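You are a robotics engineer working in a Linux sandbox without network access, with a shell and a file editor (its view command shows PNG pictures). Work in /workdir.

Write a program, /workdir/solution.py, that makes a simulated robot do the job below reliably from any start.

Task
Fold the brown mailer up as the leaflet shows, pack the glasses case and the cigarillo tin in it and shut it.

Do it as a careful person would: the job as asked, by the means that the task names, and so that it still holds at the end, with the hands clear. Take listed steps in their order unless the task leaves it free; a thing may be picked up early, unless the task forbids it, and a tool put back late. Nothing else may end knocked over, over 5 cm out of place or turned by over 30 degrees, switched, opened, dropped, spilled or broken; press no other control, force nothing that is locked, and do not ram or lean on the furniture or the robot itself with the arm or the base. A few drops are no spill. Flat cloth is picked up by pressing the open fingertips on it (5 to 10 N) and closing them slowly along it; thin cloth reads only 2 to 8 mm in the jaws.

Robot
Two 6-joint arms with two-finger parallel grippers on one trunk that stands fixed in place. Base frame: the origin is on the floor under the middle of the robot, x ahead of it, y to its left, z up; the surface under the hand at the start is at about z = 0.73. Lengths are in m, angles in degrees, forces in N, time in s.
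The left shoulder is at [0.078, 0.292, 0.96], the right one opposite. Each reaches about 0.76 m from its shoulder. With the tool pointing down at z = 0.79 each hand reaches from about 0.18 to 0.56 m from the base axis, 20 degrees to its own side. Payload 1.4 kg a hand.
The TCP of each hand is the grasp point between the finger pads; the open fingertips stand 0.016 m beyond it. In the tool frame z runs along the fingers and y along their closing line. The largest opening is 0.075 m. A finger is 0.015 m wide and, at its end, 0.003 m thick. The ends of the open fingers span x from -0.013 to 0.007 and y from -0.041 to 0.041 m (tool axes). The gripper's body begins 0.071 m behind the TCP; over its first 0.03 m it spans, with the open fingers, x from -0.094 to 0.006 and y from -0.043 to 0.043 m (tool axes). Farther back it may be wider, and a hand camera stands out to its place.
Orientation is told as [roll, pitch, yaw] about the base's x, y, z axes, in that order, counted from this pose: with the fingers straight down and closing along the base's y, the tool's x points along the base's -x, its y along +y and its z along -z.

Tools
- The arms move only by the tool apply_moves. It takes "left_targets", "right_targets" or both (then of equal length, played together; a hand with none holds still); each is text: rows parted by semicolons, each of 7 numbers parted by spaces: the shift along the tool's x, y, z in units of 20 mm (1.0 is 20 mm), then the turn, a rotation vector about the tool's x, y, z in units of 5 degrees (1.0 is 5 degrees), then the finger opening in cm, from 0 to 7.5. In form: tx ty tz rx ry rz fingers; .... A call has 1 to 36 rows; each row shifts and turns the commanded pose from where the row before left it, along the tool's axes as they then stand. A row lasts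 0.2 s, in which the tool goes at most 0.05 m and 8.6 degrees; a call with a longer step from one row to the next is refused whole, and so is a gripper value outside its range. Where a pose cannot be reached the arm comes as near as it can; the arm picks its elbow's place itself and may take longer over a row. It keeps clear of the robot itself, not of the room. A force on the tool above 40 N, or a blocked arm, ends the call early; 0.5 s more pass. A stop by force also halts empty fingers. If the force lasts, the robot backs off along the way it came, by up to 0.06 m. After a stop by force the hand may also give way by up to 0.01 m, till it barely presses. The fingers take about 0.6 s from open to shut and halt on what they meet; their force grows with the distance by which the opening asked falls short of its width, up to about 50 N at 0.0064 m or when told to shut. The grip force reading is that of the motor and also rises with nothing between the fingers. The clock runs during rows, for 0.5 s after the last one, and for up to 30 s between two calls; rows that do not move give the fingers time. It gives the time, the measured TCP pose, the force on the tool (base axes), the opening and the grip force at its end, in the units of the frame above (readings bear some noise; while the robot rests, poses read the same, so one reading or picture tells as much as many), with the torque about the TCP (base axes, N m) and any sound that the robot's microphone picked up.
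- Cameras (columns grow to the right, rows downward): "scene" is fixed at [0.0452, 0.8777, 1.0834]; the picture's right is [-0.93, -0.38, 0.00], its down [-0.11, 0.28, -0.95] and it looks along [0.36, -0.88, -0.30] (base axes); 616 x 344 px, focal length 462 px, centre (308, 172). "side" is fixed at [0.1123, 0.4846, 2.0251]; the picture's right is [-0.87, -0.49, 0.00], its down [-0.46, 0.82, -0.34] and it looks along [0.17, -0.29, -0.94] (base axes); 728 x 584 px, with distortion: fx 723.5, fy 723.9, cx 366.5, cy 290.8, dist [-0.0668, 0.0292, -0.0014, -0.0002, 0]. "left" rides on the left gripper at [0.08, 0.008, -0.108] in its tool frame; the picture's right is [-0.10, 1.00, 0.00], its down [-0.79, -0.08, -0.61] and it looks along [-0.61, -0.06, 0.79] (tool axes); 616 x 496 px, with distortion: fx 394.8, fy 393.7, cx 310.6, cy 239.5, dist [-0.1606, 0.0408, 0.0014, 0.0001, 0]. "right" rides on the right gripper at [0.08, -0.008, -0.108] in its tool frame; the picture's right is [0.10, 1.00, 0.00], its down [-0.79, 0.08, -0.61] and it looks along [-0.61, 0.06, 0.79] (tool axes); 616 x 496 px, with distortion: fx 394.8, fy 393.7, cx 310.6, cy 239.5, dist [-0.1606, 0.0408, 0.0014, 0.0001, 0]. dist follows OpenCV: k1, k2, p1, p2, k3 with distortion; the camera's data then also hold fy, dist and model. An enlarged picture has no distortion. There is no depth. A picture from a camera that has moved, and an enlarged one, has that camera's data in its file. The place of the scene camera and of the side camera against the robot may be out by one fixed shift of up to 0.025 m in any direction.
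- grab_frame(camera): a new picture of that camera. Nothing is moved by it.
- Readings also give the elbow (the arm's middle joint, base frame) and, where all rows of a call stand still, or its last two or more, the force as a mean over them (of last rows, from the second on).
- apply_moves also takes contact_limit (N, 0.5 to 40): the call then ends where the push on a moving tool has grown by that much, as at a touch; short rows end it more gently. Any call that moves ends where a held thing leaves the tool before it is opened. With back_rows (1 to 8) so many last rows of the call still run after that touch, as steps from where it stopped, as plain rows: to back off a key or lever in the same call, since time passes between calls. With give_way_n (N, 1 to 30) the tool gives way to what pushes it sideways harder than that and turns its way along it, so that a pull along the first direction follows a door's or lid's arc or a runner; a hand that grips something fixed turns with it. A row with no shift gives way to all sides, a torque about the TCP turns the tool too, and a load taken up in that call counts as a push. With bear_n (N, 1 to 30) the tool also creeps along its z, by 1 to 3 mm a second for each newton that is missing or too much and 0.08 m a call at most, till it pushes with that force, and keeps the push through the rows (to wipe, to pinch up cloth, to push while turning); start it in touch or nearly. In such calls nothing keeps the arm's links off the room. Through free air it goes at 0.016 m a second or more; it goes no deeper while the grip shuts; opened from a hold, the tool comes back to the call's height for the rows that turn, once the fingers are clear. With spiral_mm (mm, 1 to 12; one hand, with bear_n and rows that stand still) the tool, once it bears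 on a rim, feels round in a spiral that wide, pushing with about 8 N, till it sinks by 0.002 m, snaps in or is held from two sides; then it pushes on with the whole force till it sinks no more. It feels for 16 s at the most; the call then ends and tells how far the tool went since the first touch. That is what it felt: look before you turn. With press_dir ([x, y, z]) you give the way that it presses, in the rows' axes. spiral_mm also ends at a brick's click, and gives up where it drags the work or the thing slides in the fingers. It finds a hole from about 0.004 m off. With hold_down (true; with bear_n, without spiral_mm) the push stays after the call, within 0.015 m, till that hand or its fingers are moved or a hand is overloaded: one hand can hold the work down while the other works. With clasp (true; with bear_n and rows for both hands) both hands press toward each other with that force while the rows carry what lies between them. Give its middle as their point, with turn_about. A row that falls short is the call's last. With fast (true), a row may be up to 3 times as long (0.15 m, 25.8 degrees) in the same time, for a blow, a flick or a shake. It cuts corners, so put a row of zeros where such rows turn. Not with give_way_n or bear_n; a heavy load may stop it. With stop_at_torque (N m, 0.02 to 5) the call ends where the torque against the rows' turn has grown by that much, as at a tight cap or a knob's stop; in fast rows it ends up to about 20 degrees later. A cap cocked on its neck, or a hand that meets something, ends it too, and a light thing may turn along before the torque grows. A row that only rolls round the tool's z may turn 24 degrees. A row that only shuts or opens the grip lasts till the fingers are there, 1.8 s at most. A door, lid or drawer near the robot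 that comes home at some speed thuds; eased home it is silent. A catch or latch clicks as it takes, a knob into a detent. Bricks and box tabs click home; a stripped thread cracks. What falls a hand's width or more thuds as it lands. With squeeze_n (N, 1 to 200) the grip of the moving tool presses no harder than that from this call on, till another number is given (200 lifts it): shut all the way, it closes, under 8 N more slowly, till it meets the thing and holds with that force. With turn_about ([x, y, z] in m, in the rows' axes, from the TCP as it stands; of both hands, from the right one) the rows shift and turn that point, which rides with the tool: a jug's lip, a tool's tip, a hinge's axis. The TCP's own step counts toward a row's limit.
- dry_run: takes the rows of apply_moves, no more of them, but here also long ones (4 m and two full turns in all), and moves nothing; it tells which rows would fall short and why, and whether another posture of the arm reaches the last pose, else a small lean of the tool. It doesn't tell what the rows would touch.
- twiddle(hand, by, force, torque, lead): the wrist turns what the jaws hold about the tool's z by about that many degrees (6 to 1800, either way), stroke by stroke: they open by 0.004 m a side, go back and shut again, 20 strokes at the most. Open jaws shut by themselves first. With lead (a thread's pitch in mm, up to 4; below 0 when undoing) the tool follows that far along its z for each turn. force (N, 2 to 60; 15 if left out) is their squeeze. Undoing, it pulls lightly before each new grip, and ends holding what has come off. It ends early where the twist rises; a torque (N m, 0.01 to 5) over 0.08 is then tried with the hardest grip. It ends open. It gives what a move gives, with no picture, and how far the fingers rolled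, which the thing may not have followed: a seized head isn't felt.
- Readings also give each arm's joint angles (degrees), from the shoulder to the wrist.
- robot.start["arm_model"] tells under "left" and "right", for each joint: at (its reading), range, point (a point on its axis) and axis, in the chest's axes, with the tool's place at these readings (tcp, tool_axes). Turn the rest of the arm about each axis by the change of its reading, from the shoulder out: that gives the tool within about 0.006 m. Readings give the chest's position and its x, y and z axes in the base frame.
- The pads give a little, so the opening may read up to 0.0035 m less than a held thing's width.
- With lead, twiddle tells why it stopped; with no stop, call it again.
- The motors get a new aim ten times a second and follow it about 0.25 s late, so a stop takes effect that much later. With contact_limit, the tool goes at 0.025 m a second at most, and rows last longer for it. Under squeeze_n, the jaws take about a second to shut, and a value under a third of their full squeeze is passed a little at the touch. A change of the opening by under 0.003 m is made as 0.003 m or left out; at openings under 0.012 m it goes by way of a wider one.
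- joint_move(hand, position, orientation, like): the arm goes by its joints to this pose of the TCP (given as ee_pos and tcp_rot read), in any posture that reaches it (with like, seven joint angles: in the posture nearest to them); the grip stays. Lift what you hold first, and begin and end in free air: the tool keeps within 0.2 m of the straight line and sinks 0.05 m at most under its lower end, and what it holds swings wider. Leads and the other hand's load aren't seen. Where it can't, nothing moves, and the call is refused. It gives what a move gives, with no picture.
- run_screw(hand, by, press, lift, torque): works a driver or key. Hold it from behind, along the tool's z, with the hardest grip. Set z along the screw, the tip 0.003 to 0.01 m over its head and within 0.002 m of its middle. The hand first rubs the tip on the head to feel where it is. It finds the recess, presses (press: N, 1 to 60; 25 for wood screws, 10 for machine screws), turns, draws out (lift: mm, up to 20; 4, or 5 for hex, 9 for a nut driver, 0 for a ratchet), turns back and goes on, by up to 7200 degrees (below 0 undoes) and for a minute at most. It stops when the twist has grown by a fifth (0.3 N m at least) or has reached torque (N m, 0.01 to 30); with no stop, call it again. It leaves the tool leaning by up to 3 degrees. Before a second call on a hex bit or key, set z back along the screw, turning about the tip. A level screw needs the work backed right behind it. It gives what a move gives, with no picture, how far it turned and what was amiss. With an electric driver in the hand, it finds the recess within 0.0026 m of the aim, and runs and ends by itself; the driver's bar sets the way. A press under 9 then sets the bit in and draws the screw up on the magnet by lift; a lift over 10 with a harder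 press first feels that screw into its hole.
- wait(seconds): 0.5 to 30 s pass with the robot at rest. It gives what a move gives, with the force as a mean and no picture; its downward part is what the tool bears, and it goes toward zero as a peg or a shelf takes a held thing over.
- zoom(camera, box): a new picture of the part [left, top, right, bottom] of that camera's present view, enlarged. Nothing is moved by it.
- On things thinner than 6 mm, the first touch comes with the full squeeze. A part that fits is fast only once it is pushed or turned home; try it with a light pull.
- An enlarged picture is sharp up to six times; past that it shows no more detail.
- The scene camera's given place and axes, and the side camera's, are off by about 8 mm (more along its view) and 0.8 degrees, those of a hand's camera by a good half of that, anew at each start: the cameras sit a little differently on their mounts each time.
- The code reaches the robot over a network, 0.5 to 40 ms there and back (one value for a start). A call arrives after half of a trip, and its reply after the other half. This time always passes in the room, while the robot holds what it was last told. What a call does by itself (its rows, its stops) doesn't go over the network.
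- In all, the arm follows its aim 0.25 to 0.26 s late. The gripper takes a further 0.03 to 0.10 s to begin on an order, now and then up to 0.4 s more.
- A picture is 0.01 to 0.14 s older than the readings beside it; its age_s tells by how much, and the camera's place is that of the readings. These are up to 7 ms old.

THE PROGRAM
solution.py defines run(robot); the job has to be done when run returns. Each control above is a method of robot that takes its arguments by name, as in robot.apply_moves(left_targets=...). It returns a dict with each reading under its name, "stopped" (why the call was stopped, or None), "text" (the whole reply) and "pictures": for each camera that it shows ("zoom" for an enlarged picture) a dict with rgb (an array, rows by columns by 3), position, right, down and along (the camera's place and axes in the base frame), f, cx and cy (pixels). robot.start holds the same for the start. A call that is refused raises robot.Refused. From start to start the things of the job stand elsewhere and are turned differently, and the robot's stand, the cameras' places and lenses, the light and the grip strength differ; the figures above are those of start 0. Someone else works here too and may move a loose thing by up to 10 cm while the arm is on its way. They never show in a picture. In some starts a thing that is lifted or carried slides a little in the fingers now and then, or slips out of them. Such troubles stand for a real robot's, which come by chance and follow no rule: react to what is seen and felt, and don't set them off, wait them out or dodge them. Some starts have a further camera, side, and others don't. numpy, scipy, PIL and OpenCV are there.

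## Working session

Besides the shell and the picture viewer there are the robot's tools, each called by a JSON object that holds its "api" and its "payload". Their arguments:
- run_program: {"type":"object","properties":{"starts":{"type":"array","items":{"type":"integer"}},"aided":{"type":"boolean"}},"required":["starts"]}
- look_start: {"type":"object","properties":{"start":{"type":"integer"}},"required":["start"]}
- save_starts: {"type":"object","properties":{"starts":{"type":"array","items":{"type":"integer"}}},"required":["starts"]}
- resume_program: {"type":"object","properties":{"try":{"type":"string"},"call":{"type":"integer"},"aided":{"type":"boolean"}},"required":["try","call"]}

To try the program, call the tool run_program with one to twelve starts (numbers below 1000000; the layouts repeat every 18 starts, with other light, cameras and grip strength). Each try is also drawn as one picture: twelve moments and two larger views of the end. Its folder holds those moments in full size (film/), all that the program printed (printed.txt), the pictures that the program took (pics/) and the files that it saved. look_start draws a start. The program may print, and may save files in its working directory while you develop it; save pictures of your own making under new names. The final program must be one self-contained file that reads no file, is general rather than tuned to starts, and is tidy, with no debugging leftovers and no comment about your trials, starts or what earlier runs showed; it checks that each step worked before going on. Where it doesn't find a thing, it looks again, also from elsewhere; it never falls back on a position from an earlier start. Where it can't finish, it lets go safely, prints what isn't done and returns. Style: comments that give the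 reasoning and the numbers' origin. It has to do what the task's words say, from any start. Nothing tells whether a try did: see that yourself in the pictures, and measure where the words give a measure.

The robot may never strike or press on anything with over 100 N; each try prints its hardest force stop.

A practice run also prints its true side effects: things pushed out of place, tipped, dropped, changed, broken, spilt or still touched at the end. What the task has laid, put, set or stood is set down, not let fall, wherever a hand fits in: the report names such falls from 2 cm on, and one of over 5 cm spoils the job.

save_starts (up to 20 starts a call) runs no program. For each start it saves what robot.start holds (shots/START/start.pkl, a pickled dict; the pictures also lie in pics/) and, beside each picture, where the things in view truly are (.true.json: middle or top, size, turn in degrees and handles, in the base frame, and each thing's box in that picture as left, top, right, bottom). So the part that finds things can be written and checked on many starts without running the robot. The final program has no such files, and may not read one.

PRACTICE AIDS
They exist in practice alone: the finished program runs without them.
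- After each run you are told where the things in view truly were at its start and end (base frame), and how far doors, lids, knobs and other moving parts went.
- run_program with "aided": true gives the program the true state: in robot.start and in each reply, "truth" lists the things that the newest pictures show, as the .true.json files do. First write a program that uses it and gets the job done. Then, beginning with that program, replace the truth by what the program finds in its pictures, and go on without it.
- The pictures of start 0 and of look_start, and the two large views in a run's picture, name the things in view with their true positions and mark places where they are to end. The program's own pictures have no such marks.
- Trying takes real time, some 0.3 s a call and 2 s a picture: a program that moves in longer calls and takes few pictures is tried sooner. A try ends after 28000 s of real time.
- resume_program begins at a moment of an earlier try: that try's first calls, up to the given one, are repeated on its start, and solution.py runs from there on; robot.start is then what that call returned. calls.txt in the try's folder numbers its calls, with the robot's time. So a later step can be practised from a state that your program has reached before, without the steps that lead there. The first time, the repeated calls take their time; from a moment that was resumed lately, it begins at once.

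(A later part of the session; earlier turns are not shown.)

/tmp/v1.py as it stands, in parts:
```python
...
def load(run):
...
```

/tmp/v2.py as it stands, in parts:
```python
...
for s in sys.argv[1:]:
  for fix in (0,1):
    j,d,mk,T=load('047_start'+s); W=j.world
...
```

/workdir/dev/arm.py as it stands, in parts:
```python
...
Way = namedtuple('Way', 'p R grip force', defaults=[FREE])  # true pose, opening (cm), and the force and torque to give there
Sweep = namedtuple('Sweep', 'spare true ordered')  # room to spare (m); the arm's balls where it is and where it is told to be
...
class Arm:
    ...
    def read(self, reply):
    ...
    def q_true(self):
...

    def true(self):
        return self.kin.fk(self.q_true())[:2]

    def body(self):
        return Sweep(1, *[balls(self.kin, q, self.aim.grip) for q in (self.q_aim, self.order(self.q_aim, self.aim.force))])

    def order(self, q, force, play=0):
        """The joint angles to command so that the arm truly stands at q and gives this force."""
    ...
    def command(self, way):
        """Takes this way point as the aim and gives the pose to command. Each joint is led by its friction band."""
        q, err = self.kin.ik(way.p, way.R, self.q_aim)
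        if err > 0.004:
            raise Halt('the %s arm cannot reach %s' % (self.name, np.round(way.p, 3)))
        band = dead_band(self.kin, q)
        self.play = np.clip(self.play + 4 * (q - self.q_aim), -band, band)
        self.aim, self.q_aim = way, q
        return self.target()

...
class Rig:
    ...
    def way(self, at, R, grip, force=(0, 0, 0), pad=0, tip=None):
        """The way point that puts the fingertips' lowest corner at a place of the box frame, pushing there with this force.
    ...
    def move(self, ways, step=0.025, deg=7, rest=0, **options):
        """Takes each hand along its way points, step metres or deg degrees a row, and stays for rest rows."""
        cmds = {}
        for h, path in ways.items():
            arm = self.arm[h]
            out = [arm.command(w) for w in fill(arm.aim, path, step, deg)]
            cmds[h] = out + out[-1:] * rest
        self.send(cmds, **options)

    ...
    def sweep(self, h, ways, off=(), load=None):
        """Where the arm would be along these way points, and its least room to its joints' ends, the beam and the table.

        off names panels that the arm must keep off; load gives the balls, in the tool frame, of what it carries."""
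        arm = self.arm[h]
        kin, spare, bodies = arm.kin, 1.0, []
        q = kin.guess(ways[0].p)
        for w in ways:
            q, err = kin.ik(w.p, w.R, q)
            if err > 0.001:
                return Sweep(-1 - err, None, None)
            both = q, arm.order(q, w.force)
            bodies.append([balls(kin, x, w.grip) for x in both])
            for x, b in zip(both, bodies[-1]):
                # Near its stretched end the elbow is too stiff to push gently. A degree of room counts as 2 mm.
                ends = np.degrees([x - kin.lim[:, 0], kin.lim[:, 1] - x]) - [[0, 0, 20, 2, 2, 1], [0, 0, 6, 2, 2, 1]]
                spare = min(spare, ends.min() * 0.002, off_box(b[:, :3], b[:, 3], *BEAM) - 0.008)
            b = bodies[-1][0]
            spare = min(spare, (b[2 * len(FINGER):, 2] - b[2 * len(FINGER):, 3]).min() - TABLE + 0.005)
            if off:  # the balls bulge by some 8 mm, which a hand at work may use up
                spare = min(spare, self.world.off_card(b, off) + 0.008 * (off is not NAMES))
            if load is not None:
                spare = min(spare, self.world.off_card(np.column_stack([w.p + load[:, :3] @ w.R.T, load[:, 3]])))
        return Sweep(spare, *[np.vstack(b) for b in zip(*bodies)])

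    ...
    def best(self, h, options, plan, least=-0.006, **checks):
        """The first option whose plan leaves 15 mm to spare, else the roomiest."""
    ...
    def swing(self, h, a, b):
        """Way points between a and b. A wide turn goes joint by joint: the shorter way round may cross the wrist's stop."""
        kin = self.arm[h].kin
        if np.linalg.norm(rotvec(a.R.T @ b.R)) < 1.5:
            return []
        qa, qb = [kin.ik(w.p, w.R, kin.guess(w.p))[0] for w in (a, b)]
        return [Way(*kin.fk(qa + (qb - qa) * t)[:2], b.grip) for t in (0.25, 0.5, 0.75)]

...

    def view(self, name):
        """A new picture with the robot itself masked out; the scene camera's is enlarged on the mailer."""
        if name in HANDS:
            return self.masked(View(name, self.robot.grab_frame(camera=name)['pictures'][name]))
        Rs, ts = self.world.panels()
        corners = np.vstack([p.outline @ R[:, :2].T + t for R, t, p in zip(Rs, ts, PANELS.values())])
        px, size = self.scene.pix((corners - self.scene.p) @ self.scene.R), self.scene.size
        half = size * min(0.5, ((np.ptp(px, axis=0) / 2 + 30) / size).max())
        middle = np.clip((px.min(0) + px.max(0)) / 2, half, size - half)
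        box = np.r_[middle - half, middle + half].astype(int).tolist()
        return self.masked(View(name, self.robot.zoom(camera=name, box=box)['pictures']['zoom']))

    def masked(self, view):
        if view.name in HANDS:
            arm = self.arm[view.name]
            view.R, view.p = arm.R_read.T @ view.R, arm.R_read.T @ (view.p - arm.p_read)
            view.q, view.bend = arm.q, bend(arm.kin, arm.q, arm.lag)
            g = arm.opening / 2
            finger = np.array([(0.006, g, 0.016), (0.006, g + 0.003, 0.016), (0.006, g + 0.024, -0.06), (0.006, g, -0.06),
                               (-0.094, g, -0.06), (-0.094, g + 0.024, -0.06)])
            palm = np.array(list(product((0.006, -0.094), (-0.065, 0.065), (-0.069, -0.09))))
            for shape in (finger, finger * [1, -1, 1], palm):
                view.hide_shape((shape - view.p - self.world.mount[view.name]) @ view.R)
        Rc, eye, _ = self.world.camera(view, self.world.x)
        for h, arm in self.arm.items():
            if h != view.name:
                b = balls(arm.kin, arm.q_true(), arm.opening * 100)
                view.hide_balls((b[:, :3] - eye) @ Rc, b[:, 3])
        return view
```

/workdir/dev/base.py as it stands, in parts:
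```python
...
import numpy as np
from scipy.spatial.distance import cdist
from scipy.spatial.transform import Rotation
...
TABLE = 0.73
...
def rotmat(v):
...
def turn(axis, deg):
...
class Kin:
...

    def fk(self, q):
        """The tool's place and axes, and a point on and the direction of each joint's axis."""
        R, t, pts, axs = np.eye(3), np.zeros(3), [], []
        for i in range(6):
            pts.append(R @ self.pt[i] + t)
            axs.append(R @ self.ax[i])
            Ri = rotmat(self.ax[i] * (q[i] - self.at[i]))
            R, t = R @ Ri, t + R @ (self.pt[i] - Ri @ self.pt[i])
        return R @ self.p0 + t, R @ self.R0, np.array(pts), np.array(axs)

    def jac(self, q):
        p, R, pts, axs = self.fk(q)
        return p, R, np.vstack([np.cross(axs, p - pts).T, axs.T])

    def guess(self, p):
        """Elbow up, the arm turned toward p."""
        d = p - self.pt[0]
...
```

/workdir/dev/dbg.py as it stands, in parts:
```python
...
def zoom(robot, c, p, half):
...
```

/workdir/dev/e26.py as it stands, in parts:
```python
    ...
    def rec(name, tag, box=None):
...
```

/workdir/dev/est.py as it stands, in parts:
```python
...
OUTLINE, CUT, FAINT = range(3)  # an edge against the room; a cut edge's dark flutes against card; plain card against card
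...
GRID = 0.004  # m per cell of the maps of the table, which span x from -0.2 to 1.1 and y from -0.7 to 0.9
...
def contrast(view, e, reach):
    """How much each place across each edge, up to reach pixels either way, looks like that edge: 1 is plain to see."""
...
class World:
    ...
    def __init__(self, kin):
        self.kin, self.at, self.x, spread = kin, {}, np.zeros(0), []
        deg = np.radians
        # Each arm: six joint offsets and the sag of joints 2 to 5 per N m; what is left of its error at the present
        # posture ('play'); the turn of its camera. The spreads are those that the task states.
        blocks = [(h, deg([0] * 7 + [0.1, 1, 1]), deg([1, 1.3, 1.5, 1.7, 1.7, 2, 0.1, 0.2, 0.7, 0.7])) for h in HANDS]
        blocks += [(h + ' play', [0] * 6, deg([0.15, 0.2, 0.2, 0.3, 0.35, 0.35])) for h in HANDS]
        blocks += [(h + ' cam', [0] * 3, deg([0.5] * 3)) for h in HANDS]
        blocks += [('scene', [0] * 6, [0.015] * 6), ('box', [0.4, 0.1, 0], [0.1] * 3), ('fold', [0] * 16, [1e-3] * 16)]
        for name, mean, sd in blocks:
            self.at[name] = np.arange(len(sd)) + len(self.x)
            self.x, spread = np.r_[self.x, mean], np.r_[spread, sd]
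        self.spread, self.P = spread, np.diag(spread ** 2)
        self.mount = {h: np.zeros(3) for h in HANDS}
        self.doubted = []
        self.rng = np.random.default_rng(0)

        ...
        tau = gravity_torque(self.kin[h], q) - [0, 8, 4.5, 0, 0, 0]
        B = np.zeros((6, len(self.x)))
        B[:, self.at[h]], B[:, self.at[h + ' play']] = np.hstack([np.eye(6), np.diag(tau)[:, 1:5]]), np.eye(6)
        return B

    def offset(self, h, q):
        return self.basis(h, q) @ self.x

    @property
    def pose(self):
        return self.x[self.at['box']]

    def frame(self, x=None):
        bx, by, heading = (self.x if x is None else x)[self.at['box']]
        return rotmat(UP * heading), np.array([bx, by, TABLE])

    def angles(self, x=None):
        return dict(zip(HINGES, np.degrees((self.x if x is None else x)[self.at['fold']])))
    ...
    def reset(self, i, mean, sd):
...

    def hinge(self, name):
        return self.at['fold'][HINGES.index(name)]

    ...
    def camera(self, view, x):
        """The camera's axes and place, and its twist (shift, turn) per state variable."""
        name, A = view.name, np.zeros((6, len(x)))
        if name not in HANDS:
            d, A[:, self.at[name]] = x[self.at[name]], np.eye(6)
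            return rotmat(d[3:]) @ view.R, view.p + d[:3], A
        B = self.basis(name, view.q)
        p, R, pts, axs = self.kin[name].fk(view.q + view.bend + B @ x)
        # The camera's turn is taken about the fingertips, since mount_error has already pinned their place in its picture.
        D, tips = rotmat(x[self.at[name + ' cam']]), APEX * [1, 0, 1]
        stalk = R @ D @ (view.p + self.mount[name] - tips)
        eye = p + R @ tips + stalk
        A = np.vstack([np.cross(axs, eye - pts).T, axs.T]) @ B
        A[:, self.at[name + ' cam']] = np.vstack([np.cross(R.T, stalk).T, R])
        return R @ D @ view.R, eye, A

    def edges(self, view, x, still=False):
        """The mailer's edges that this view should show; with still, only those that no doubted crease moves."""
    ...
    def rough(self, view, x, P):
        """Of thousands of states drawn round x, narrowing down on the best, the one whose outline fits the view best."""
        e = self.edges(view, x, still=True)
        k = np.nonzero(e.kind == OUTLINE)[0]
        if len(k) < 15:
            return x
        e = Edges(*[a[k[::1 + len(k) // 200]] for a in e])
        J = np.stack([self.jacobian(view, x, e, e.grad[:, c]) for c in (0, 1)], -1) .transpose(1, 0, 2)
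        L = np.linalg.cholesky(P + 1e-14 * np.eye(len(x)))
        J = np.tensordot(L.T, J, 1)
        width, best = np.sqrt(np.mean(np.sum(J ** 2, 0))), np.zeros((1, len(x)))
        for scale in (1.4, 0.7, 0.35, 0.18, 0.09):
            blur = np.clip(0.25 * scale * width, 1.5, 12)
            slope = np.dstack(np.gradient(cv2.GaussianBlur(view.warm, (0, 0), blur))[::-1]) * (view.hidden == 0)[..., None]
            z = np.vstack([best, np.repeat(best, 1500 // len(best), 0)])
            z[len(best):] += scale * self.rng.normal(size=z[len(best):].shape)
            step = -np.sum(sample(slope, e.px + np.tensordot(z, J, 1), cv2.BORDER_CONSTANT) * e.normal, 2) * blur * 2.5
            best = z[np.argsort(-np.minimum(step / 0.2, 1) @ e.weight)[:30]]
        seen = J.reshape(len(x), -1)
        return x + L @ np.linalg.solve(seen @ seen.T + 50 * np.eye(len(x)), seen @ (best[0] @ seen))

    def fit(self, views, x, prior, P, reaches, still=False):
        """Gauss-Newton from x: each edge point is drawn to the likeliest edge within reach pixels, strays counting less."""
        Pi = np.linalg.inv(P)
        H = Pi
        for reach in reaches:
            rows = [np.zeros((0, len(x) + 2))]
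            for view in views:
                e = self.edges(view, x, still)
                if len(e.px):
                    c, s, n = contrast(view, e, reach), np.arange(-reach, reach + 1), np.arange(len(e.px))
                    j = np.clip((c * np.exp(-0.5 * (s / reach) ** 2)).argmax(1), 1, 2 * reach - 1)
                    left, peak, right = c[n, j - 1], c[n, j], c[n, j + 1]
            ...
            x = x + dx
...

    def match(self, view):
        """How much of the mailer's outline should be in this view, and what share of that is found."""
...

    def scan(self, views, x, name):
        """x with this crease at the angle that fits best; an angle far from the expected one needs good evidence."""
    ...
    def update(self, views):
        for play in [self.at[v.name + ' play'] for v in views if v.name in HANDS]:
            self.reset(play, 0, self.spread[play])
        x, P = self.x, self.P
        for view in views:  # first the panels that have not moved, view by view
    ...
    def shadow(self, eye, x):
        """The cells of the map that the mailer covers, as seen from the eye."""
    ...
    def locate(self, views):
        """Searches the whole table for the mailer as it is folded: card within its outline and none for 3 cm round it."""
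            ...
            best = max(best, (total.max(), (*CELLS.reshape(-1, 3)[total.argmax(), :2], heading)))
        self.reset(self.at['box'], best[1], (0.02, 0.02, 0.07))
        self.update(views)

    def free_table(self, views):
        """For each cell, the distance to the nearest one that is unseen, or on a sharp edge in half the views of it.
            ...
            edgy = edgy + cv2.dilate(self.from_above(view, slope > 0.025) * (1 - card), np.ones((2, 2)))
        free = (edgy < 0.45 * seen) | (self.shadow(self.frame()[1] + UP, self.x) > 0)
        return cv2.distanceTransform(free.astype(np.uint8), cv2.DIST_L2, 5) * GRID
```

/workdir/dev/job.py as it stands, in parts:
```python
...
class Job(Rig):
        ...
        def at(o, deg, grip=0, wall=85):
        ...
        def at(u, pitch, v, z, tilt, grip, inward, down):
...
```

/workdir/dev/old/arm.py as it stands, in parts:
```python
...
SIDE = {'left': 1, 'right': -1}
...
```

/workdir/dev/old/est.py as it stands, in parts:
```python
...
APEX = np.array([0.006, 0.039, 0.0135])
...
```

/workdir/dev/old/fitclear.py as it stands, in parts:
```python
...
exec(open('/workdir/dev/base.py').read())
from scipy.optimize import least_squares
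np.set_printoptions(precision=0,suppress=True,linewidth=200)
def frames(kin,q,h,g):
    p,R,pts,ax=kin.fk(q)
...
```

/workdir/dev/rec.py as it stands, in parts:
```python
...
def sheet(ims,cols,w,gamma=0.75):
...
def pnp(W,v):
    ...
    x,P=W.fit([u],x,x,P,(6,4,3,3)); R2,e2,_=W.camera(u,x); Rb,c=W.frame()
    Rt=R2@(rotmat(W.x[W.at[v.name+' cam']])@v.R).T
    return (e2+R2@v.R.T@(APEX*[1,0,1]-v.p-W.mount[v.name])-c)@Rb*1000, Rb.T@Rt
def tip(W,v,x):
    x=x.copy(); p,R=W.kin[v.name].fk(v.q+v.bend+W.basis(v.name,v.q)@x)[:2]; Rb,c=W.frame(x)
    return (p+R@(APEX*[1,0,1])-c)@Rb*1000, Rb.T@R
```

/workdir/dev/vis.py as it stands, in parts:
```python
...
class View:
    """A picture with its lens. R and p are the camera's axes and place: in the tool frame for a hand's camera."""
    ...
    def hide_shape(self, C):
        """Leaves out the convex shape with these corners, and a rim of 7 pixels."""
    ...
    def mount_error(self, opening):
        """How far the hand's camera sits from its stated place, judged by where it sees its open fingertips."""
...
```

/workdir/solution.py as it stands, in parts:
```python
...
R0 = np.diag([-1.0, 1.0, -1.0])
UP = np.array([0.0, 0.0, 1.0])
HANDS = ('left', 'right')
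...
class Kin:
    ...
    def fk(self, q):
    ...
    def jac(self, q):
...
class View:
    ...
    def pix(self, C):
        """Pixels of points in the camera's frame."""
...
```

```bash
cd /workdir/dev; python3 - <<'EOF'
import re
s=open('est.py').read()
a=s.index("        # Each arm: six joint"); b=s.index("        self.mount =")
s=s[:a]+'''        # Each arm: six joint offsets (the task's 2 to 6 degrees sit in the light wrist) and the sag of joints 2 to 5 per N m;
        # the shift of its base; what is left of its error at the present posture ('play'); the turn of its camera.
        blocks = [(h, deg([0] * 7 + [0.1, 0.85, 1]), deg([0.5, 0.5, 0.5, 3, 2.5, 2.5, 0.1, 0.15, 0.4, 0.4])) for h in HANDS]
        blocks += [(h + ' base', [0] * 3, [0.002] * 3) for h in HANDS]
        blocks += [(h + ' play', [0] * 6, deg([0.12, 0.15, 0.15, 0.25, 0.25, 0.3])) for h in HANDS]
        blocks += [(h + ' cam', [0] * 3, deg([0.5] * 3)) for h in HANDS]
        blocks += [('scene', [0] * 6, [0.015] * 6), ('box', [0.4, 0.1, 0], [0.1] * 3), ('fold', [0] * 16, [1e-3] * 16)]
        for name, mean, sd in blocks:
            self.at[name] = np.arange(len(sd)) + len(self.x)
            self.x, spread = np.r_[self.x, mean], np.r_[spread, sd]
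        # Pointing down in front of its shoulder, a hand is only millimetres off: there the shift cancels the offsets.
        L = np.eye(len(self.x))
        for h in HANDS:
            p = np.array([0.35, 0.3 * SIDE[h], 0.9])
            L[np.ix_(self.at[h + ' base'], self.at[h][:6])] = -kin[h].jac(kin[h].ik(p, R0, kin[h].guess(p))[0])[2][:3]
        self.spread, self.P = spread, L * spread ** 2 @ L.T
'''+s[b:]
s=s.replace('''    @property
    def pose(self):''','''    def shift(self, h):
        return self.x[self.at[h + ' base']]

    @property
    def pose(self):''')
s=s.replace('''        A[:, self.at[name + ' cam']] = np.vstack([np.cross(R.T, stalk).T, R])
        return R @ D @ view.R, eye, A''','''        A[:, self.at[name + ' cam']], A[:3, self.at[name + ' base']] = np.vstack([np.cross(R.T, stalk).T, R]), np.eye(3)
        return R @ D @ view.R, eye + x[self.at[name + ' base']], A''').replace("-1) .transpose","-1).transpose")
open('est.py','w').write(s)
s=open('arm.py').read()
s=s.replace('''    def true(self):
        return self.kin.fk(self.q_true())[:2]

    def body(self):
        return Sweep(1, *[balls(self.kin, q, self.aim.grip) for q in (self.q_aim, self.order(self.q_aim, self.aim.force))])
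''','''    def fk(self, q):
        p, R = self.kin.fk(q)[:2]
        return p + self.world.shift(self.name), R

    def ik(self, way, q=None):
        return self.kin.ik(way.p - self.world.shift(self.name), way.R, self.kin.guess(way.p) if q is None else q)

    def true(self):
        return self.fk(self.q_true())

    def balls(self, q, grip):
        return balls(self.kin, q, grip) + [*self.world.shift(self.name), 0]

    def body(self):
        return Sweep(1, *[self.balls(q, self.aim.grip) for q in (self.q_aim, self.order(self.q_aim, self.aim.force))])
''')
s=s.replace("q, err = self.kin.ik(way.p, way.R, self.q_aim)","q, err = self.ik(way, self.q_aim)")
s=s.replace('''        kin, spare, bodies = arm.kin, 1.0, []
        q = kin.guess(ways[0].p)
        for w in ways:
            q, err = kin.ik(w.p, w.R, q)''','''        kin, q, spare, bodies = arm.kin, None, 1.0, []
        for w in ways:
            q, err = arm.ik(w, q)''')
s=s.replace("bodies.append([balls(kin, x, w.grip) for x in both])","bodies.append([arm.balls(x, w.grip) for x in both])")
s=s.replace('''        kin = self.arm[h].kin
        if np''','''        arm = self.arm[h]
        if np''').replace('''[kin.ik(w.p, w.R, kin.guess(w.p))[0] for w in (a, b)]
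        return [Way(*kin.fk(qa + (qb - qa) * t)[:2], b.grip)''','''arm.ik(a)[0], arm.ik(b)[0]
        return [Way(*arm.fk(qa + (qb - qa) * t), b.grip)''')
s=s.replace("b = balls(arm.kin, arm.q_true(), arm.opening * 100)","b = arm.balls(arm.q_true(), arm.opening * 100)")
open('arm.py','w').write(s)
s=open('rec.py').read()
s=s.replace("return (p+R@(APEX*[1,0,1])-c)","return (p+x[W.at[v.name+' base']]+R@(APEX*[1,0,1])-c)")
open('rec.py','w').write(s)
EOF
sed -i 's/for fix in (0,1)/for fix in (0,)/' /tmp/v2.py; python3 /tmp/v2.py 29 19 18 34 | cut -c1-150
```

```text
29 0
   l [2.3 5.3 0.1] pre [5.2 7.1 7. ] post [-0.8 -0.7 -0.2] play [ 0.  0.  0.  0.  0. -0.] 115 0.96
   r [-2.2  2.7 -0.5] pre [-2.5 -7.7  1.2] post [ 2.9 -3.6 -0.7] play [ 0.  0.  0. -0. -0. -0.] 137 0.97
   l [-3.5  2.9 -0.3] pre [-3.3 -0.4  0.5] post [-0.6 -0.  -0. ] play [ 0.   0.   0.  -0.  -0.  -0.1] 194 0.97
   r [-1.4  2.   0.2] pre [ 4.5 -2.4  0.5] post [ 0.6 -0.4 -0.1] play [ 0.   0.   0.   0.1 -0.1  0.1] 213 0.96
   l [0.  1.4 0.5] pre [ 6.3 -2.1 -0.2] post [0.8 0.  0.2] play [-0.   0.   0.1  0.3  0.2  0. ] 187 0.99
   l [-0.1  1.1  0.4] pre [-0.8 -1.1 -0.2] post [ 0.1 -0.  -0. ] play [-0.   0.   0.  -0.   0.2 -0.1] 193 0.97
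   l [-0.   1.1  0.4] pre [-0.4 -1.9 -0.1] post [-0.1 -0.3 -0.1] play [-0.1 -0.   0.   0.1  0.2 -0. ] 142 1.00
   r [0.  1.  0.4] pre [0.1 0.1 0.6] post [-0.1 -0.1 -0. ] play [ 0.   0.   0.   0.   0.  -0.1] 240 0.97
   r [-0.4  1.   0.3] pre [-0.6  0.2  0.7] post [-0.   0.   0.1] play [ 0.   0.   0.  -0.   0.  -0.2] 200 0.97
   r [-0.1  1.1  0.4] pre [ 0.8  1.3 -0. ] post [ 0.1  0.2 -0.1] play [-0.  -0.   0.1  0.1  0.   0. ] 161 0.98
[ 0.1 -0.2  0.3  6.7  0.7  0.1  0.   0.1  0.8  1. ] [-0.1  0.2  0.2  0.2 -0.1 -2.6 -0.   0.1  0.7  1. ] [-0.6 -0.2  0.2] [ 0.   0.1 -0. ]
19 0
   l [-2.8  2.1 -0.1] pre [1.7 1.  6.3] post [ 0.7 -0.5  0.8] play [-0.  0.  0.  0.  0.  0.] 160 0.97
   r [-2.7  1.   0.4] pre [  0.2 -10.   -1.8] post [-0.3 -1.3  1.7] play [ 0. -0. -0. -0. -0.  0.] 58 0.98
   l [-1.8  1.4  0.3] pre [ 1.5 -0.1  0.5] post [0.1 0.1 0.1] play [ 0.  0.  0.  0.  0. -0.] 260 0.98
   r [-1.8  0.9  0.1] pre [-2.  -1.5  2.6] post [-0.4 -2.7  1.6] play [-0.   0.   0.   0.   0.1  0. ] 127 0.92
   l [-2.1  1.2  0.2] pre [ 0.9  0.5 -0.3] post [-0.1 -0.1 -0.1] play [-0.   0.   0.   0.1 -0.1  0.1] 198 0.99
   l [-2.2  1.6  0.2] pre [ 0.4  1.5 -0.2] post [ 0.2  0.3 -0.1] play [ 0.  -0.  -0.  -0.  -0.1  0.2] 172 0.97
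   l [-2.1  1.6  0.2] pre [ 0.9 -0.8 -0.4] post [ 0.1 -0.4 -0.2] play [-0.  -0.   0.   0.1 -0.  -0. ] 157 1.00
   r [-1.8  1.6  0.4] pre [ 1.3 -0.9  6.6] post [ 1.  -0.9  0.5] play [ 0.   0.1  0.  -0.   0.1 -0.3] 137 0.94
   r [-1.7  1.8  0.4] pre [ 2.1 -0.9 -0.8] post [ 0.5 -0.  -0.4] play [ 0.   0.   0.   0.  -0.  -0.1] 115 0.92
   r [-1.6  1.9  0.4] pre [ 0.9 -0.5  0.9] post [ 0.4 -0.1  0.3] play [ 0.   0.   0.  -0.  -0.  -0.1] 125 0.97
[-0.2 -0.1  0.3  2.3  0.3  0.5 -0.   0.1  0.8  1. ] [-0.   0.6  0.  -3.1  0.7  0.9  0.1  0.1  0.8  1. ] [-0.1  0.2 -0.1] [ 0.2  0.1 -0. ]
18 0
   l [ 1.4 -1.6  1.6] pre [ 0.5 -1.  -3.4] post [ 0.9 -0.   1.2] play [ 0. -0.  0. -0.  0. -0.] 112 0.98
   r [-2.3 -2.4  0.3] pre [ -9.8 -16.8  -5.8] post [ 1.5 -1.5  0.1] play [ 0. -0. -0. -0.  0.  0.] 60 1.00
   l [-0.8 -2.8  0.3] pre [ 2.5 -0.1  2.6] post [ 0.1 -0.2  0.5] play [ 0.   0.   0.1  0.1  0.  -0.1] 213 0.97
   r [-0.4 -2.2  0.1] pre [ 0.   2.1 -0.2] post [ 0.9 -0.5 -0.4] play [-0.   0.   0.   0.1  0.2  0.1] 143 0.98
   l [-0.1 -2.2  0.2] pre [ 0.5 -0.1 -0.3] post [-0.1  0.1 -0.2] play [-0.   0.   0.   0.1  0.   0. ] 165 0.98
   l [-0.2 -1.6  0.1] pre [-1.3  2.  -2.4] post [ 0.2  0.6 -0.8] play [ 0.1 -0.  -0.1 -0.  -0.1 -0.1] 167 0.90
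   l [-0.1 -1.9  0.1] pre [ 1.2 -1.4  0.2] post [ 0.2 -0.6 -0. ] play [-0.1  0.   0.   0.1  0.1 -0. ] 125 1.00
   r [-0.1 -1.2 -0. ] pre [1.8 5.  5.1] post [0.2 0.4 0.5] play [-0.   0.1  0.1  0.2  0.2 -0.1] 241 0.95
   r [-0.2 -1.2 -0. ] pre [-3.2  2.7  2.8] post [-0.4  0.1  0. ] play [-0.1  0.1  0.1  0.1  0.2 -0.3] 188 0.95
   r [-0.1 -1.3  0. ] pre [ 0.3 -1.   0.2] post [ 0.1 -0.1  0.3] play [ 0.   0.  -0.  -0.1  0.   0. ] 201 0.96
[ 0.1 -0.1  0.  -3.4  1.9 -3.2 -0.   0.1  0.7  1. ] [ 0.5  0.2  0.1 -3.1  3.3  1.5  0.1  0.1  0.8  1.1] [ 0.   0.2 -0. ] [ 0.3 -0.4 -0.3]
34 0
   l [-1.9  0.8  0.2] pre [-1.4 -2.  -2.7] post [ 0.   0.1 -0.1] play [-0. -0. -0. -0.  0.  0.] 196 0.95
   r [0.2 2.3 0.7] pre [-1.2  2.8  2.3] post [ 0.2 -0.6  1.2] play [ 0.  0.  0.  0.  0. -0.] 183 0.98
   l [-0.   2.8  0.7] pre [-0.1  1.4 -0.5] post [-0.7  0.1 -0.3] play [ 0.   0.   0.   0.1 -0.1 -0.1] 184 0.91
   r [-0.1  2.1  0.4] pre [-0.1  1.8 -1. ] post [ 0.2 -0.3 -1.1] play [-0.   0.   0.   0.1  0.2  0. ] 126 0.94
   l [0.1 2.1 0.4] pre [ 0.4 -0.9 -0.6] post [ 0.   0.  -0.4] play [-0.  -0.   0.   0.1  0.  -0.1] 178 0.95
   l [0.4 2.1 0.4] pre [ 0.5 -0.4 -1.6] post [ 0.1  0.  -0.2] play [-0.  -0.  -0.   0.   0.1 -0. ] 185 0.98
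   l [0.4 2.1 0.4] pre [-0.2 -0.4  1.1] post [-0.3 -0.7  0.8] play [ 0.   0.   0.  -0.  -0.1  0. ] 174 0.98
   r [0.3 1.5 0.2] pre [ 2.9 -4.5  2.4] post [ 0.3 -1.4 -0.3] play [ 0.1  0.   0.   0.  -0.1 -0.1] 149 0.96
   r [0.2 1.3 0.2] pre [-0.1 -1.6 -1.1] post [ 0.1 -0.1 -0.1] play [ 0.1 -0.  -0.  -0.  -0.1 -0.1] 156 0.98
   r [0.1 1.4 0.2] pre [-0.  -0.9  0.2] post [-0.3  0.3  0.4] play [ 0.   0.  -0.  -0.1 -0.1 -0. ] 139 0.96
[ 0.   0.   0.2 -1.8  0.6  0.1  0.   0.1  0.8  1. ] [ 0.8  0.1 -0.1  1.5  3.9 -2.2  0.   0.1  0.8  1. ] [ 0.3  0.4 -0. ] [ 0.3 -0.1 -0.1]
```

```bash
cd /workdir/dev; python3 - <<'EOF'
s=open('est.py').read()
s=s.replace("the turn of its camera.","its camera's shift and turn.")
s=s.replace("blocks += [(h + ' cam', [0] * 3, deg([0.5] * 3)) for h in HANDS]","blocks += [(h + ' cam', [0] * 6, [0.004, 0.003, 0.005, *deg([0.5] * 3)]) for h in HANDS]")
s=s.replace("        self.mount = {h: np.zeros(3) for h in HANDS}\n","")
s=s.replace('''        # The camera's turn is taken about the fingertips, since mount_error has already pinned their place in its picture.
        D, tips = rotmat(x[self.at[name + ' cam']]), APEX * [1, 0, 1]
        stalk = R @ D @ (view.p + self.mount[name] - tips)''','''        # The camera's turn is taken about the fingertips, so that their place in its picture tells its shift alone.
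        cam, tips = x[self.at[name + ' cam']], APEX * [1, 0, 1]
        D = rotmat(cam[3:])
        stalk = R @ D @ (view.p + cam[:3] - tips)''')
s=s.replace('''        A[:, self.at[name + ' cam']], A[:3, self.at[name + ' base']] = np.vstack([np.cross(R.T, stalk).T, R]), np.eye(3)''','''        A[:, self.at[name + ' cam']] = np.block([[R, np.cross(R.T, stalk).T], [0 * R, R]])
        A[:3, self.at[name + ' base']] = np.eye(3)''')
s=s.replace('''    def hinge(self, name):''','''    def observe(self, i, value, sd):
        gain = self.P[:, i] @ np.linalg.inv(self.P[np.ix_(i, i)] + sd ** 2 * np.eye(len(i)))
        self.x, self.P = self.x + gain @ (value - self.x[i]), self.P - gain @ self.P[i]

    def hinge(self, name):''')
a=s.index("    def match(self"); b=s.index("    def scan(")
s=s[:a]+'''    def match(self, views):
        """The share of the mailer's outline that is found where these views should show it."""
        due, found = 10, 0
        for view in views:
            e = self.edges(view, self.x)
            if len(e.px):
                w = e.weight * (e.kind == OUTLINE)
                due, found = due + w.sum(), found + w @ (contrast(view, e, 3).max(1) > 0.36)
        return found / due

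'''+s[b:]
s=s.replace('''        for play in [self.at[v.name + ' play'] for v in views if v.name in HANDS]:
            self.reset(play, 0, self.spread[play])
''','''        for view in views:
            if view.name in HANDS:
                play = self.at[view.name + ' play']
                self.reset(play, 0, np.hypot(self.spread[play], 0.5 * view.bend))
''')
s=s.replace('''        self.reset(self.at['box'], best[1], (0.02, 0.02, 0.07))
        self.update(views)
''','''        self.reset(self.at['box'], best[1], (0.02, 0.02, 0.07))
        for view in sorted(views, key=lambda v: -self.edges(v, self.x).weight.sum()):
            self.update([view])
''')
open('est.py','w').write(s)
s=open('arm.py').read()
s=s.replace("view.hide_shape((shape - view.p - self.world.mount[view.name]) @ view.R)","view.hide_shape((shape - view.p - self.world.x[self.world.at[view.name + ' cam'][:3]]) @ view.R)")
s=s.replace('''    def view(self, name):
        """A new picture with the robot itself masked out; the scene camera's is enlarged on the mailer."""
        if name in HANDS:
            return self.masked(View(name, self.robot.grab_frame(camera=name)['pictures'][name]))
''','''    def view(self, name):
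        return self.masked(View(name, self.robot.grab_frame(camera=name)['pictures'][name]))

    def close_up(self):
        """The scene camera's view, enlarged on the mailer."""
''').replace("View(name, self.robot.zoom(camera=name, box=box)","View('scene', self.robot.zoom(camera='scene', box=box)").replace('''    def masked(self, view):
''','''    def masked(self, view):
        """Ties a hand's view to its arm, and leaves out what the robot itself hides."""
''')
open('arm.py','w').write(s)
s=open('rec.py').read()
s=s.replace("W.x[W.at[v.name+' cam']])@v.R","W.x[W.at[v.name+' cam'][3:]])@v.R").replace("W.mount[v.name]","W.x[W.at[v.name+' cam'][:3]]")
open('rec.py','w').write(s)
EOF
cat > /tmp/v8.py <<'EOF'
exec(open('/tmp/v1.py').read().split("if __name__")[0])
ims=[]
for s in '18 19 29 34'.split():
    j,d,mk,T=load('047_start'+s); W=j.world
    err=lambda:(W.pose-T)*[1000,1000,57.3]
    vs=[mk(r) for r in d['rec'][:5]]; W.locate(vs); print(s,err(),'%.2f'%W.match(vs),end=' ')
    cs=[mk(r) for r in d['rec'][5:]]
    for v in cs: W.update([v])
    for h in HANDS:
        m=[v.mount_error(v.opening) for v in cs if v.name==h]; m=np.median([x for x in m if x is not None],0); print(W.x[W.at[h+' cam'][:3]]*1000,m*1000,end=' ')
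        W.observe(W.at[h+' cam'][:3],m,0.0005)
    print(err())
    F=W.free_table(vs+cs); im=np.dstack([np.clip(F*3000,0,200)]*3); im[F==0]=(255,0,0); im[W.shadow(W.frame()[1]+UP,W.x)>0,1]=255
    ims.append(im[::-1,::-1].astype(np.uint8).copy())
    pickle.dump((vars(W)['x'],[vars(v) for v in vs+cs]),open('/tmp/w%s.pkl'%s,'wb'))
for s in '18 19 29 34'.split():
    v=pickle.load(open('/tmp/w%s.pkl'%s,'rb'))[1][3]; r,g,b=cv2.split(v['rgb'])
    ims.append(np.clip(np.dstack([(r-g)/(r+g+25),0*r,-v['warm']])*600,0,255).astype(np.uint8))
    print([(t['name'],t['centre'],t['yaw']) for t in pickle.load(open('/workdir/runs/047_start%s/rec.pkl'%s,'rb'))['start']['truth'] if 'mailer' not in t['name']])
sheet(ims,4,400,1)
EOF
python3 /tmp/v8.py
```

```text
18 [ 1.4 -5.1  0.4] 0.89 [-2.   2.4 10.6] [-0.1  1.7 10.1] [ 5.6  5.5 -2.5] [ 3.5  4.1 -3.2] [ 0.2 -1.4 -0. ]
19 [-2.4 -0.4  0.3] 0.92 [-0.5  1.   2.5] [0.5 0.5 1.5] [-1.7  3.4  2.3] [-2.1  3.6  3.2] [-1.3  2.   0.4]
29 [1.1 2.1 0.1] 0.93 [ 2.8 -0.6  0.1] [ 3.1  1.3 -1. ] [ 0.9 -2.5 -2.9] [ 0.9 -3.  -4.7] [-0.1  1.1  0.3]
34 [4.  0.2 0.1] 0.91 [ 4.8  2.9 -3.6] [ 5.6  3.5 -3.9] [ 1.4 -1.3  0.7] [ 1.3 -1.5  0.8] [0.3 1.3 0.1]
[('glasses case', [0.31, -0.233, 0.748], -9.0), ('cigarillo tin', [0.324, -0.147, 0.747], -9.0)]
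[('glasses case', [0.345, -0.119, 0.748], 66.0), ('cigarillo tin', [0.265, -0.083, 0.747], 66.0), ('grey parts board', [0.306, -0.101, 0.734], 66.0)]Traceback (most recent call last):
  File "/tmp/v8.py", line 19, in <module>
    print([(t['name'],t['centre'],t['yaw']) for t in pickle.load(open('/workdir/runs/047_start%s/rec.pkl'%s,'rb'))['start']['truth'] if 'mailer' not in t['name']])
                                  ~^^^^^^^
KeyError: 'yaw'
```

View /workdir/pics/a.png

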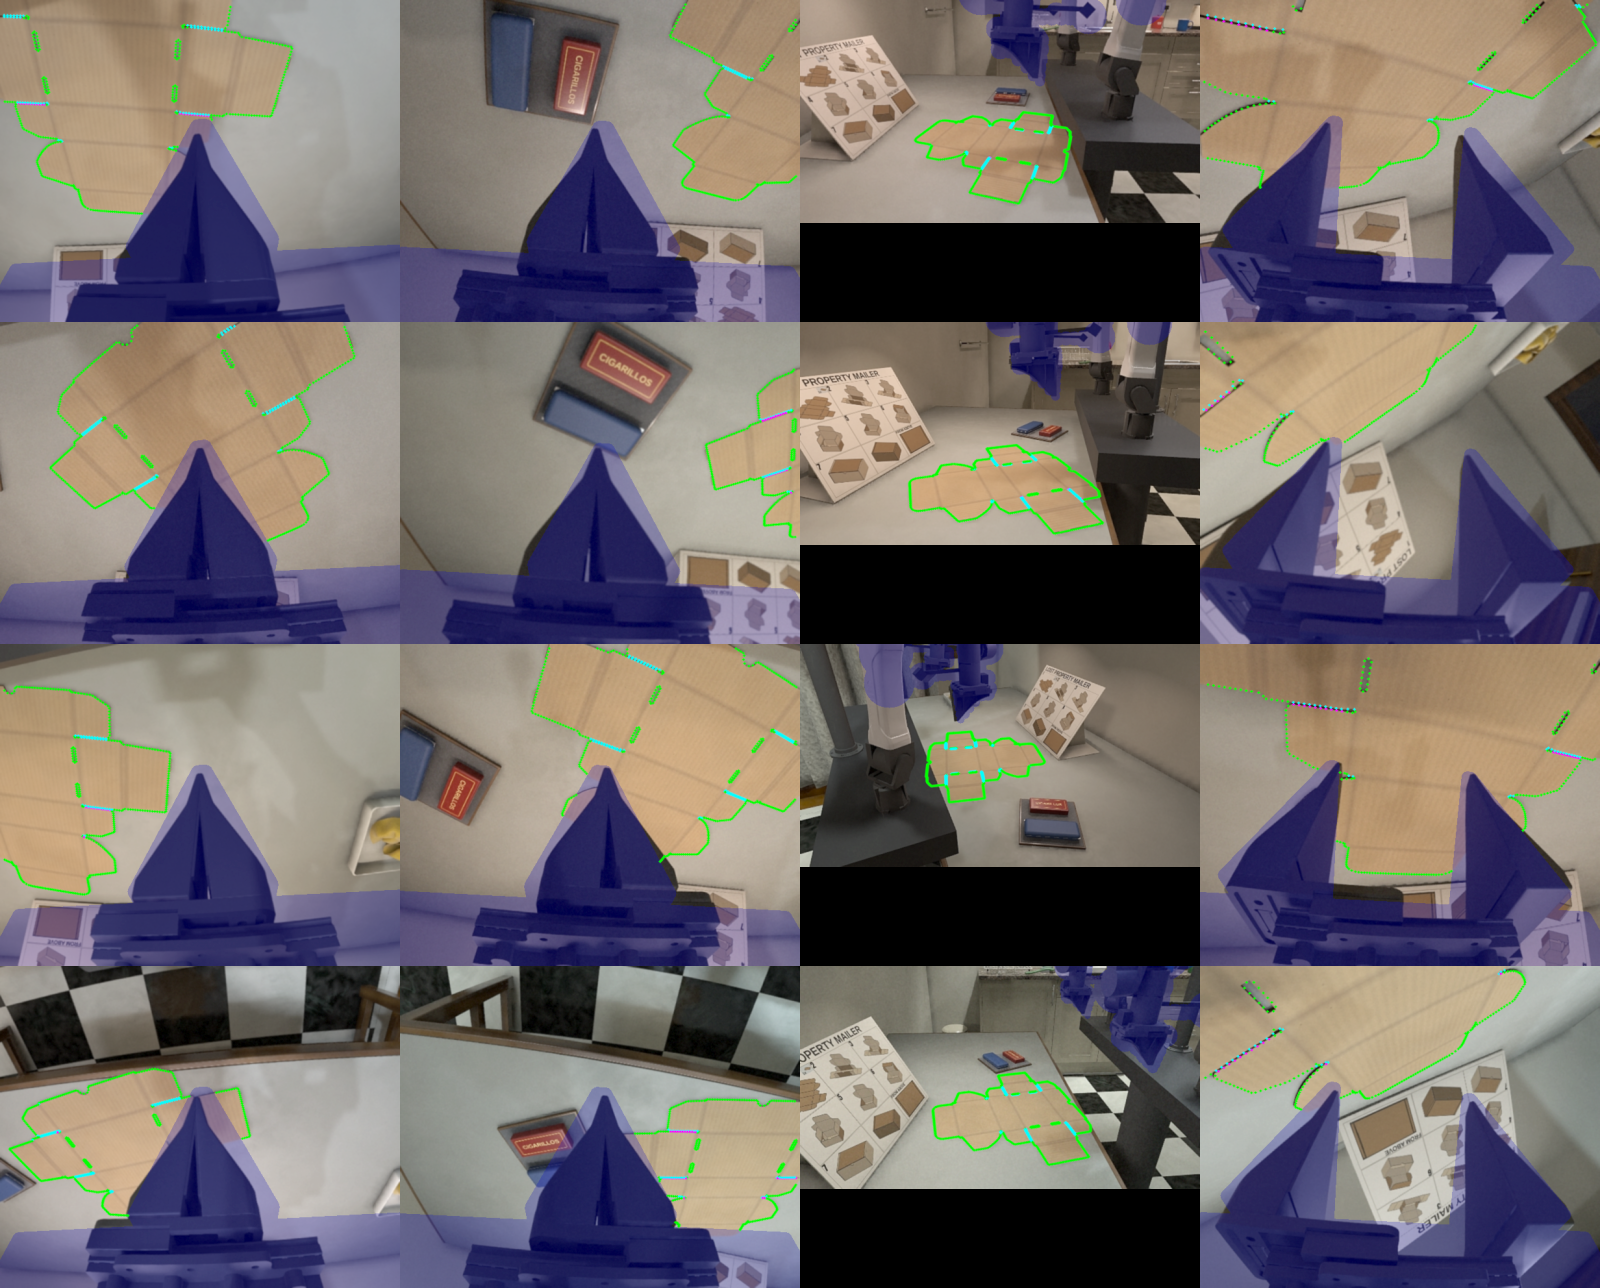

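```bash
cd /workdir/dev; sed -i "s/t\['yaw'\]) for t in pickle/t.get('yaw')) for t in pickle/; s/sheet(ims,4,400,1)/sheet(ims,4,330,1)/" /tmp/v8.py; python3 /tmp/v8.py | tail -2
```

```text
[('glasses case', [0.404, -0.417, 0.748], -29.0), ('cigarillo tin', [0.446, -0.34, 0.747], -29.0), ('grey parts board', [0.424, -0.38, 0.734], -29.0), ('yellow napkin', [0.487, 0.692, 0.753], None)]
[('glasses case', [0.584, -0.177, 0.748], 116.0), ('cigarillo tin', [0.505, -0.216, 0.747], 116.0), ('grey parts board', [0.545, -0.197, 0.734], 116.0)]
```

View /workdir/pics/a.png

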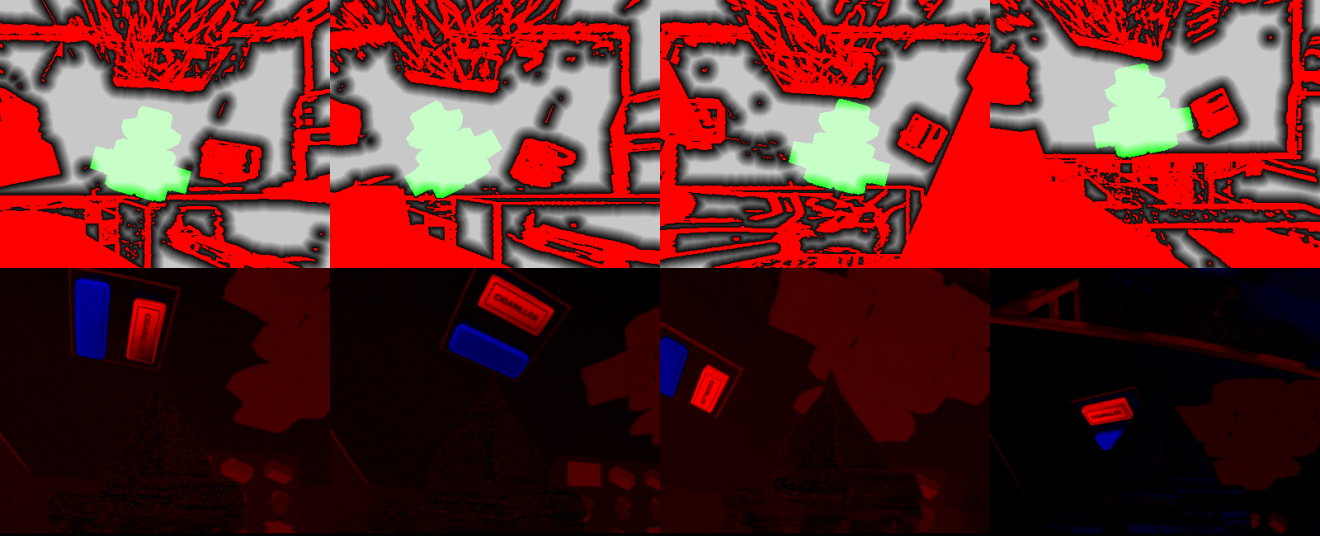

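```bash
cd /workdir/dev; python3 - <<'EOF'
s=open('est.py').read()
a=s.index("        free = (edgy")
s=s[:a]+'''        taken = (edgy >= 0.45 * seen) & (self.shadow(self.frame()[1] + UP, self.x) == 0)
        _, labels, stats, _ = cv2.connectedComponentsWithStats(taken.astype(np.uint8))
        taken &= stats[labels, cv2.CC_STAT_AREA] > 100  # smaller specks are bits of shadow
        return cv2.distanceTransform((~taken).astype(np.uint8), cv2.DIST_L2, 5) * GRID


# ---------------------------------------------------------------- the goods

# Length, width and height (m), and the colour channel that stands out over another.
GOODS = {'glasses case': (np.array([0.135, 0.052, 0.021]), 2, 0), 'cigarillo tin': (np.array([0.105, 0.048, 0.018]), 0, 1)}
BOARD = 0.008  # thickness of the board on which they lie at first


def coloured(view, name):
    """Where the picture has that thing's colour. Against the table, the case reads 0.3, the tin 0.4, and card 0.1 at most."""
    a, b = [cv2.blur(view.rgb[..., k], (3, 3)) for k in GOODS[name][1:]]
    chroma = (a - b) / (a + b + 25)
    grey = np.percentile(chroma[view.hidden == 0], 75 if name == 'glasses case' else 25)
    return ((chroma - grey > 0.19) & (view.hidden == 0)).astype(np.uint8)


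def find_goods(world, views, name):
    """x, y, yaw and the height of its underside, from the view that shows most of it; None if none shows half of it."""
    size, found = GOODS[name][0], []
    for view in views:
        Rc, eye, _ = world.camera(view, world.x)
        for outline in cv2.findContours(coloured(view, name), cv2.RETR_EXTERNAL, cv2.CHAIN_APPROX_NONE)[0]:
            if len(outline) < 60:
                continue
            rays = view.rays(outline[:, 0]) @ Rc.T
            top = (eye + rays * (TABLE + BOARD + size[2] * 0.7 - eye[2]) / np.minimum(rays[:, 2:], -0.01))[:, :2].astype(np.float32)
            middle, sides, angle = cv2.minAreaRect(top)
            share = cv2.contourArea(cv2.convexHull(top)) / size[:2].prod()
            if 0.5 < share < 2.2 and max(sides) < 1.5 * size[0] and 0.1 < middle[0] < 0.8 and abs(middle[1]) < 0.7:
                clear = cv2.erode((view.hidden == 0).astype(np.uint8), np.ones((7, 7)), borderValue=0)[tuple(outline[:, 0].T[::-1])] > 0
                guess = [*middle, np.radians(angle + 90 * (sides[0] < sides[1])), TABLE + BOARD / 2]
                found.append((clear.sum() * clear.mean() ** 2, guess, rays[clear] @ Rc, Rc, eye, view.f[0]))
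    if not found:
        return None
    _, guess, rays, Rc, eye, f = max(found, key=lambda k: k[0])
    block = np.array(list(product((-0.5, 0.5), (-0.5, 0.5), (0, 1)))) * size

    def misfit(pose):
        """How many pixels each point of the outline lies outside the silhouette of a block that lies so."""
        C = (block @ rotmat(UP * pose[2]).T + pose[[0, 1, 3]] - eye) @ Rc
        corners = C[:, :2] / C[:, 2:]
        planes = ConvexHull(corners).equations
        return np.r_[(rays @ planes.T).max(1) * f, (pose - guess) / [0.01, 0.01, 0.3, 0.0005]]

    fit = least_squares(misfit, guess, loss='soft_l1', x_scale=[0.01, 0.01, 0.2, 0.01])
    return np.r_[fit.x[:3], np.clip(fit.x[3], TABLE, TABLE + BOARD)]
'''
open('est.py','w').write(s)
s=open('base.py').read()
s=s.replace("from scipy.spatial.distance","from scipy.optimize import least_squares\nfrom scipy.spatial import ConvexHull\nfrom scipy.spatial.distance")
open('base.py','w').write(s)
EOF
cat > /tmp/v9.py <<'EOF'
exec(open('/tmp/v1.py').read().split("if __name__")[0])
for s in '18 19 29 34'.split():
    j,d,mk,T=load('047_start'+s); W=j.world
    W.x,vs=pickle.load(open('/tmp/w%s.pkl'%s,'rb')); V_=[]
    for v in vs: o=object.__new__(View); vars(o).update(v); V_.append(o)
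    for n in GOODS:
        t=[t for t in d['start']['truth'] if t['name']==n][0]; out=[]
        for vv in [V_[:5]]+[[v] for v in V_]:
            p=find_goods(W,vv,n)
            if p is not None: out.append('%s%s'%(vv[0].name[0] if len(vv)==1 else '*',np.r_[(p[:2]-t['centre'][:2])*1000,(np.degrees(p[2])-t['yaw']+90)%180-90,p[3]*1000-738].round().astype(int)))
        print(s,n,*out)
EOF
python3 /tmp/v9.py
```

```text
18 glasses case *[ 14 -10   0  -8] r[ 14 -10   0  -8] s[-8 35 -4 -4]
18 cigarillo tin *[22 -4  5 -8] r[22 -4  5 -8] s[  1 -16   7  -5]
19 glasses case *[13  5  0 -8] r[13  5  0 -8] s[  2 -33  12  -4]
19 cigarillo tin *[ 6  6  0 -8] r[ 6  6  0 -8] s[  2 -14   9  -4]
29 glasses case *[23 31 -2 -8] r[ 24 -31   1  -8] s[23 31 -2 -8]
29 cigarillo tin *[12 -9  1 -8] r[  8 -10   1  -8] r[12 -9  1 -8] s[30 34 10 -8]
34 glasses case *[54  0  1 -8] r[54  0  1 -8] l[ 11 -28  -2  -4] s[  0 -19  -8  -4]
34 cigarillo tin *[29 -7  0 -8] r[29 -7  0 -8] r[19  1  0 -8] s[-1 -8 -9 -4]
```

```bash
cd /workdir/dev; cat > /tmp/v10.py <<'EOF'
exec(open('/tmp/v1.py').read().split("if __name__")[0])
ims=[]
for s in '18 19 29 34'.split():
    j,d,mk,T=load('047_start'+s); W=j.world
    W.x,vs=pickle.load(open('/tmp/w%s.pkl'%s,'rb')); v=object.__new__(View); vars(v).update(vs[3])
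    Rc,eye,_=W.camera(v,W.x); K=3; im=cv2.resize(v.rgb,None,fx=K,fy=K,interpolation=cv2.INTER_CUBIC).clip(0,255).astype(np.uint8); ps=[]
    for n in GOODS:
        t=[t for t in d['start']['truth'] if t['name']==n][0]
        B=np.array(list(product((-.5,.5),(-.5,.5),(-.5,.5))))*GOODS[n][0]@turn(UP,t['yaw']).T+t['centre']
        px=(v.pix((B-eye)@Rc)+.5)*K; ps.append(px); cv2.polylines(im,[cv2.convexHull(px.astype(np.int32))],True,(0,255,0),1)
        for c in cv2.findContours(coloured(v,n),cv2.RETR_EXTERNAL,cv2.CHAIN_APPROX_NONE)[0]: cv2.polylines(im,[c*K+1],True,(255,255,0),1)
    c=np.vstack(ps).mean(0); ims.append(cv2.getRectSubPix(im,(640,640),tuple(c)))
sheet(ims,4,400,.6)
EOF
python3 /tmp/v10.py
```

```text
(no output)
```

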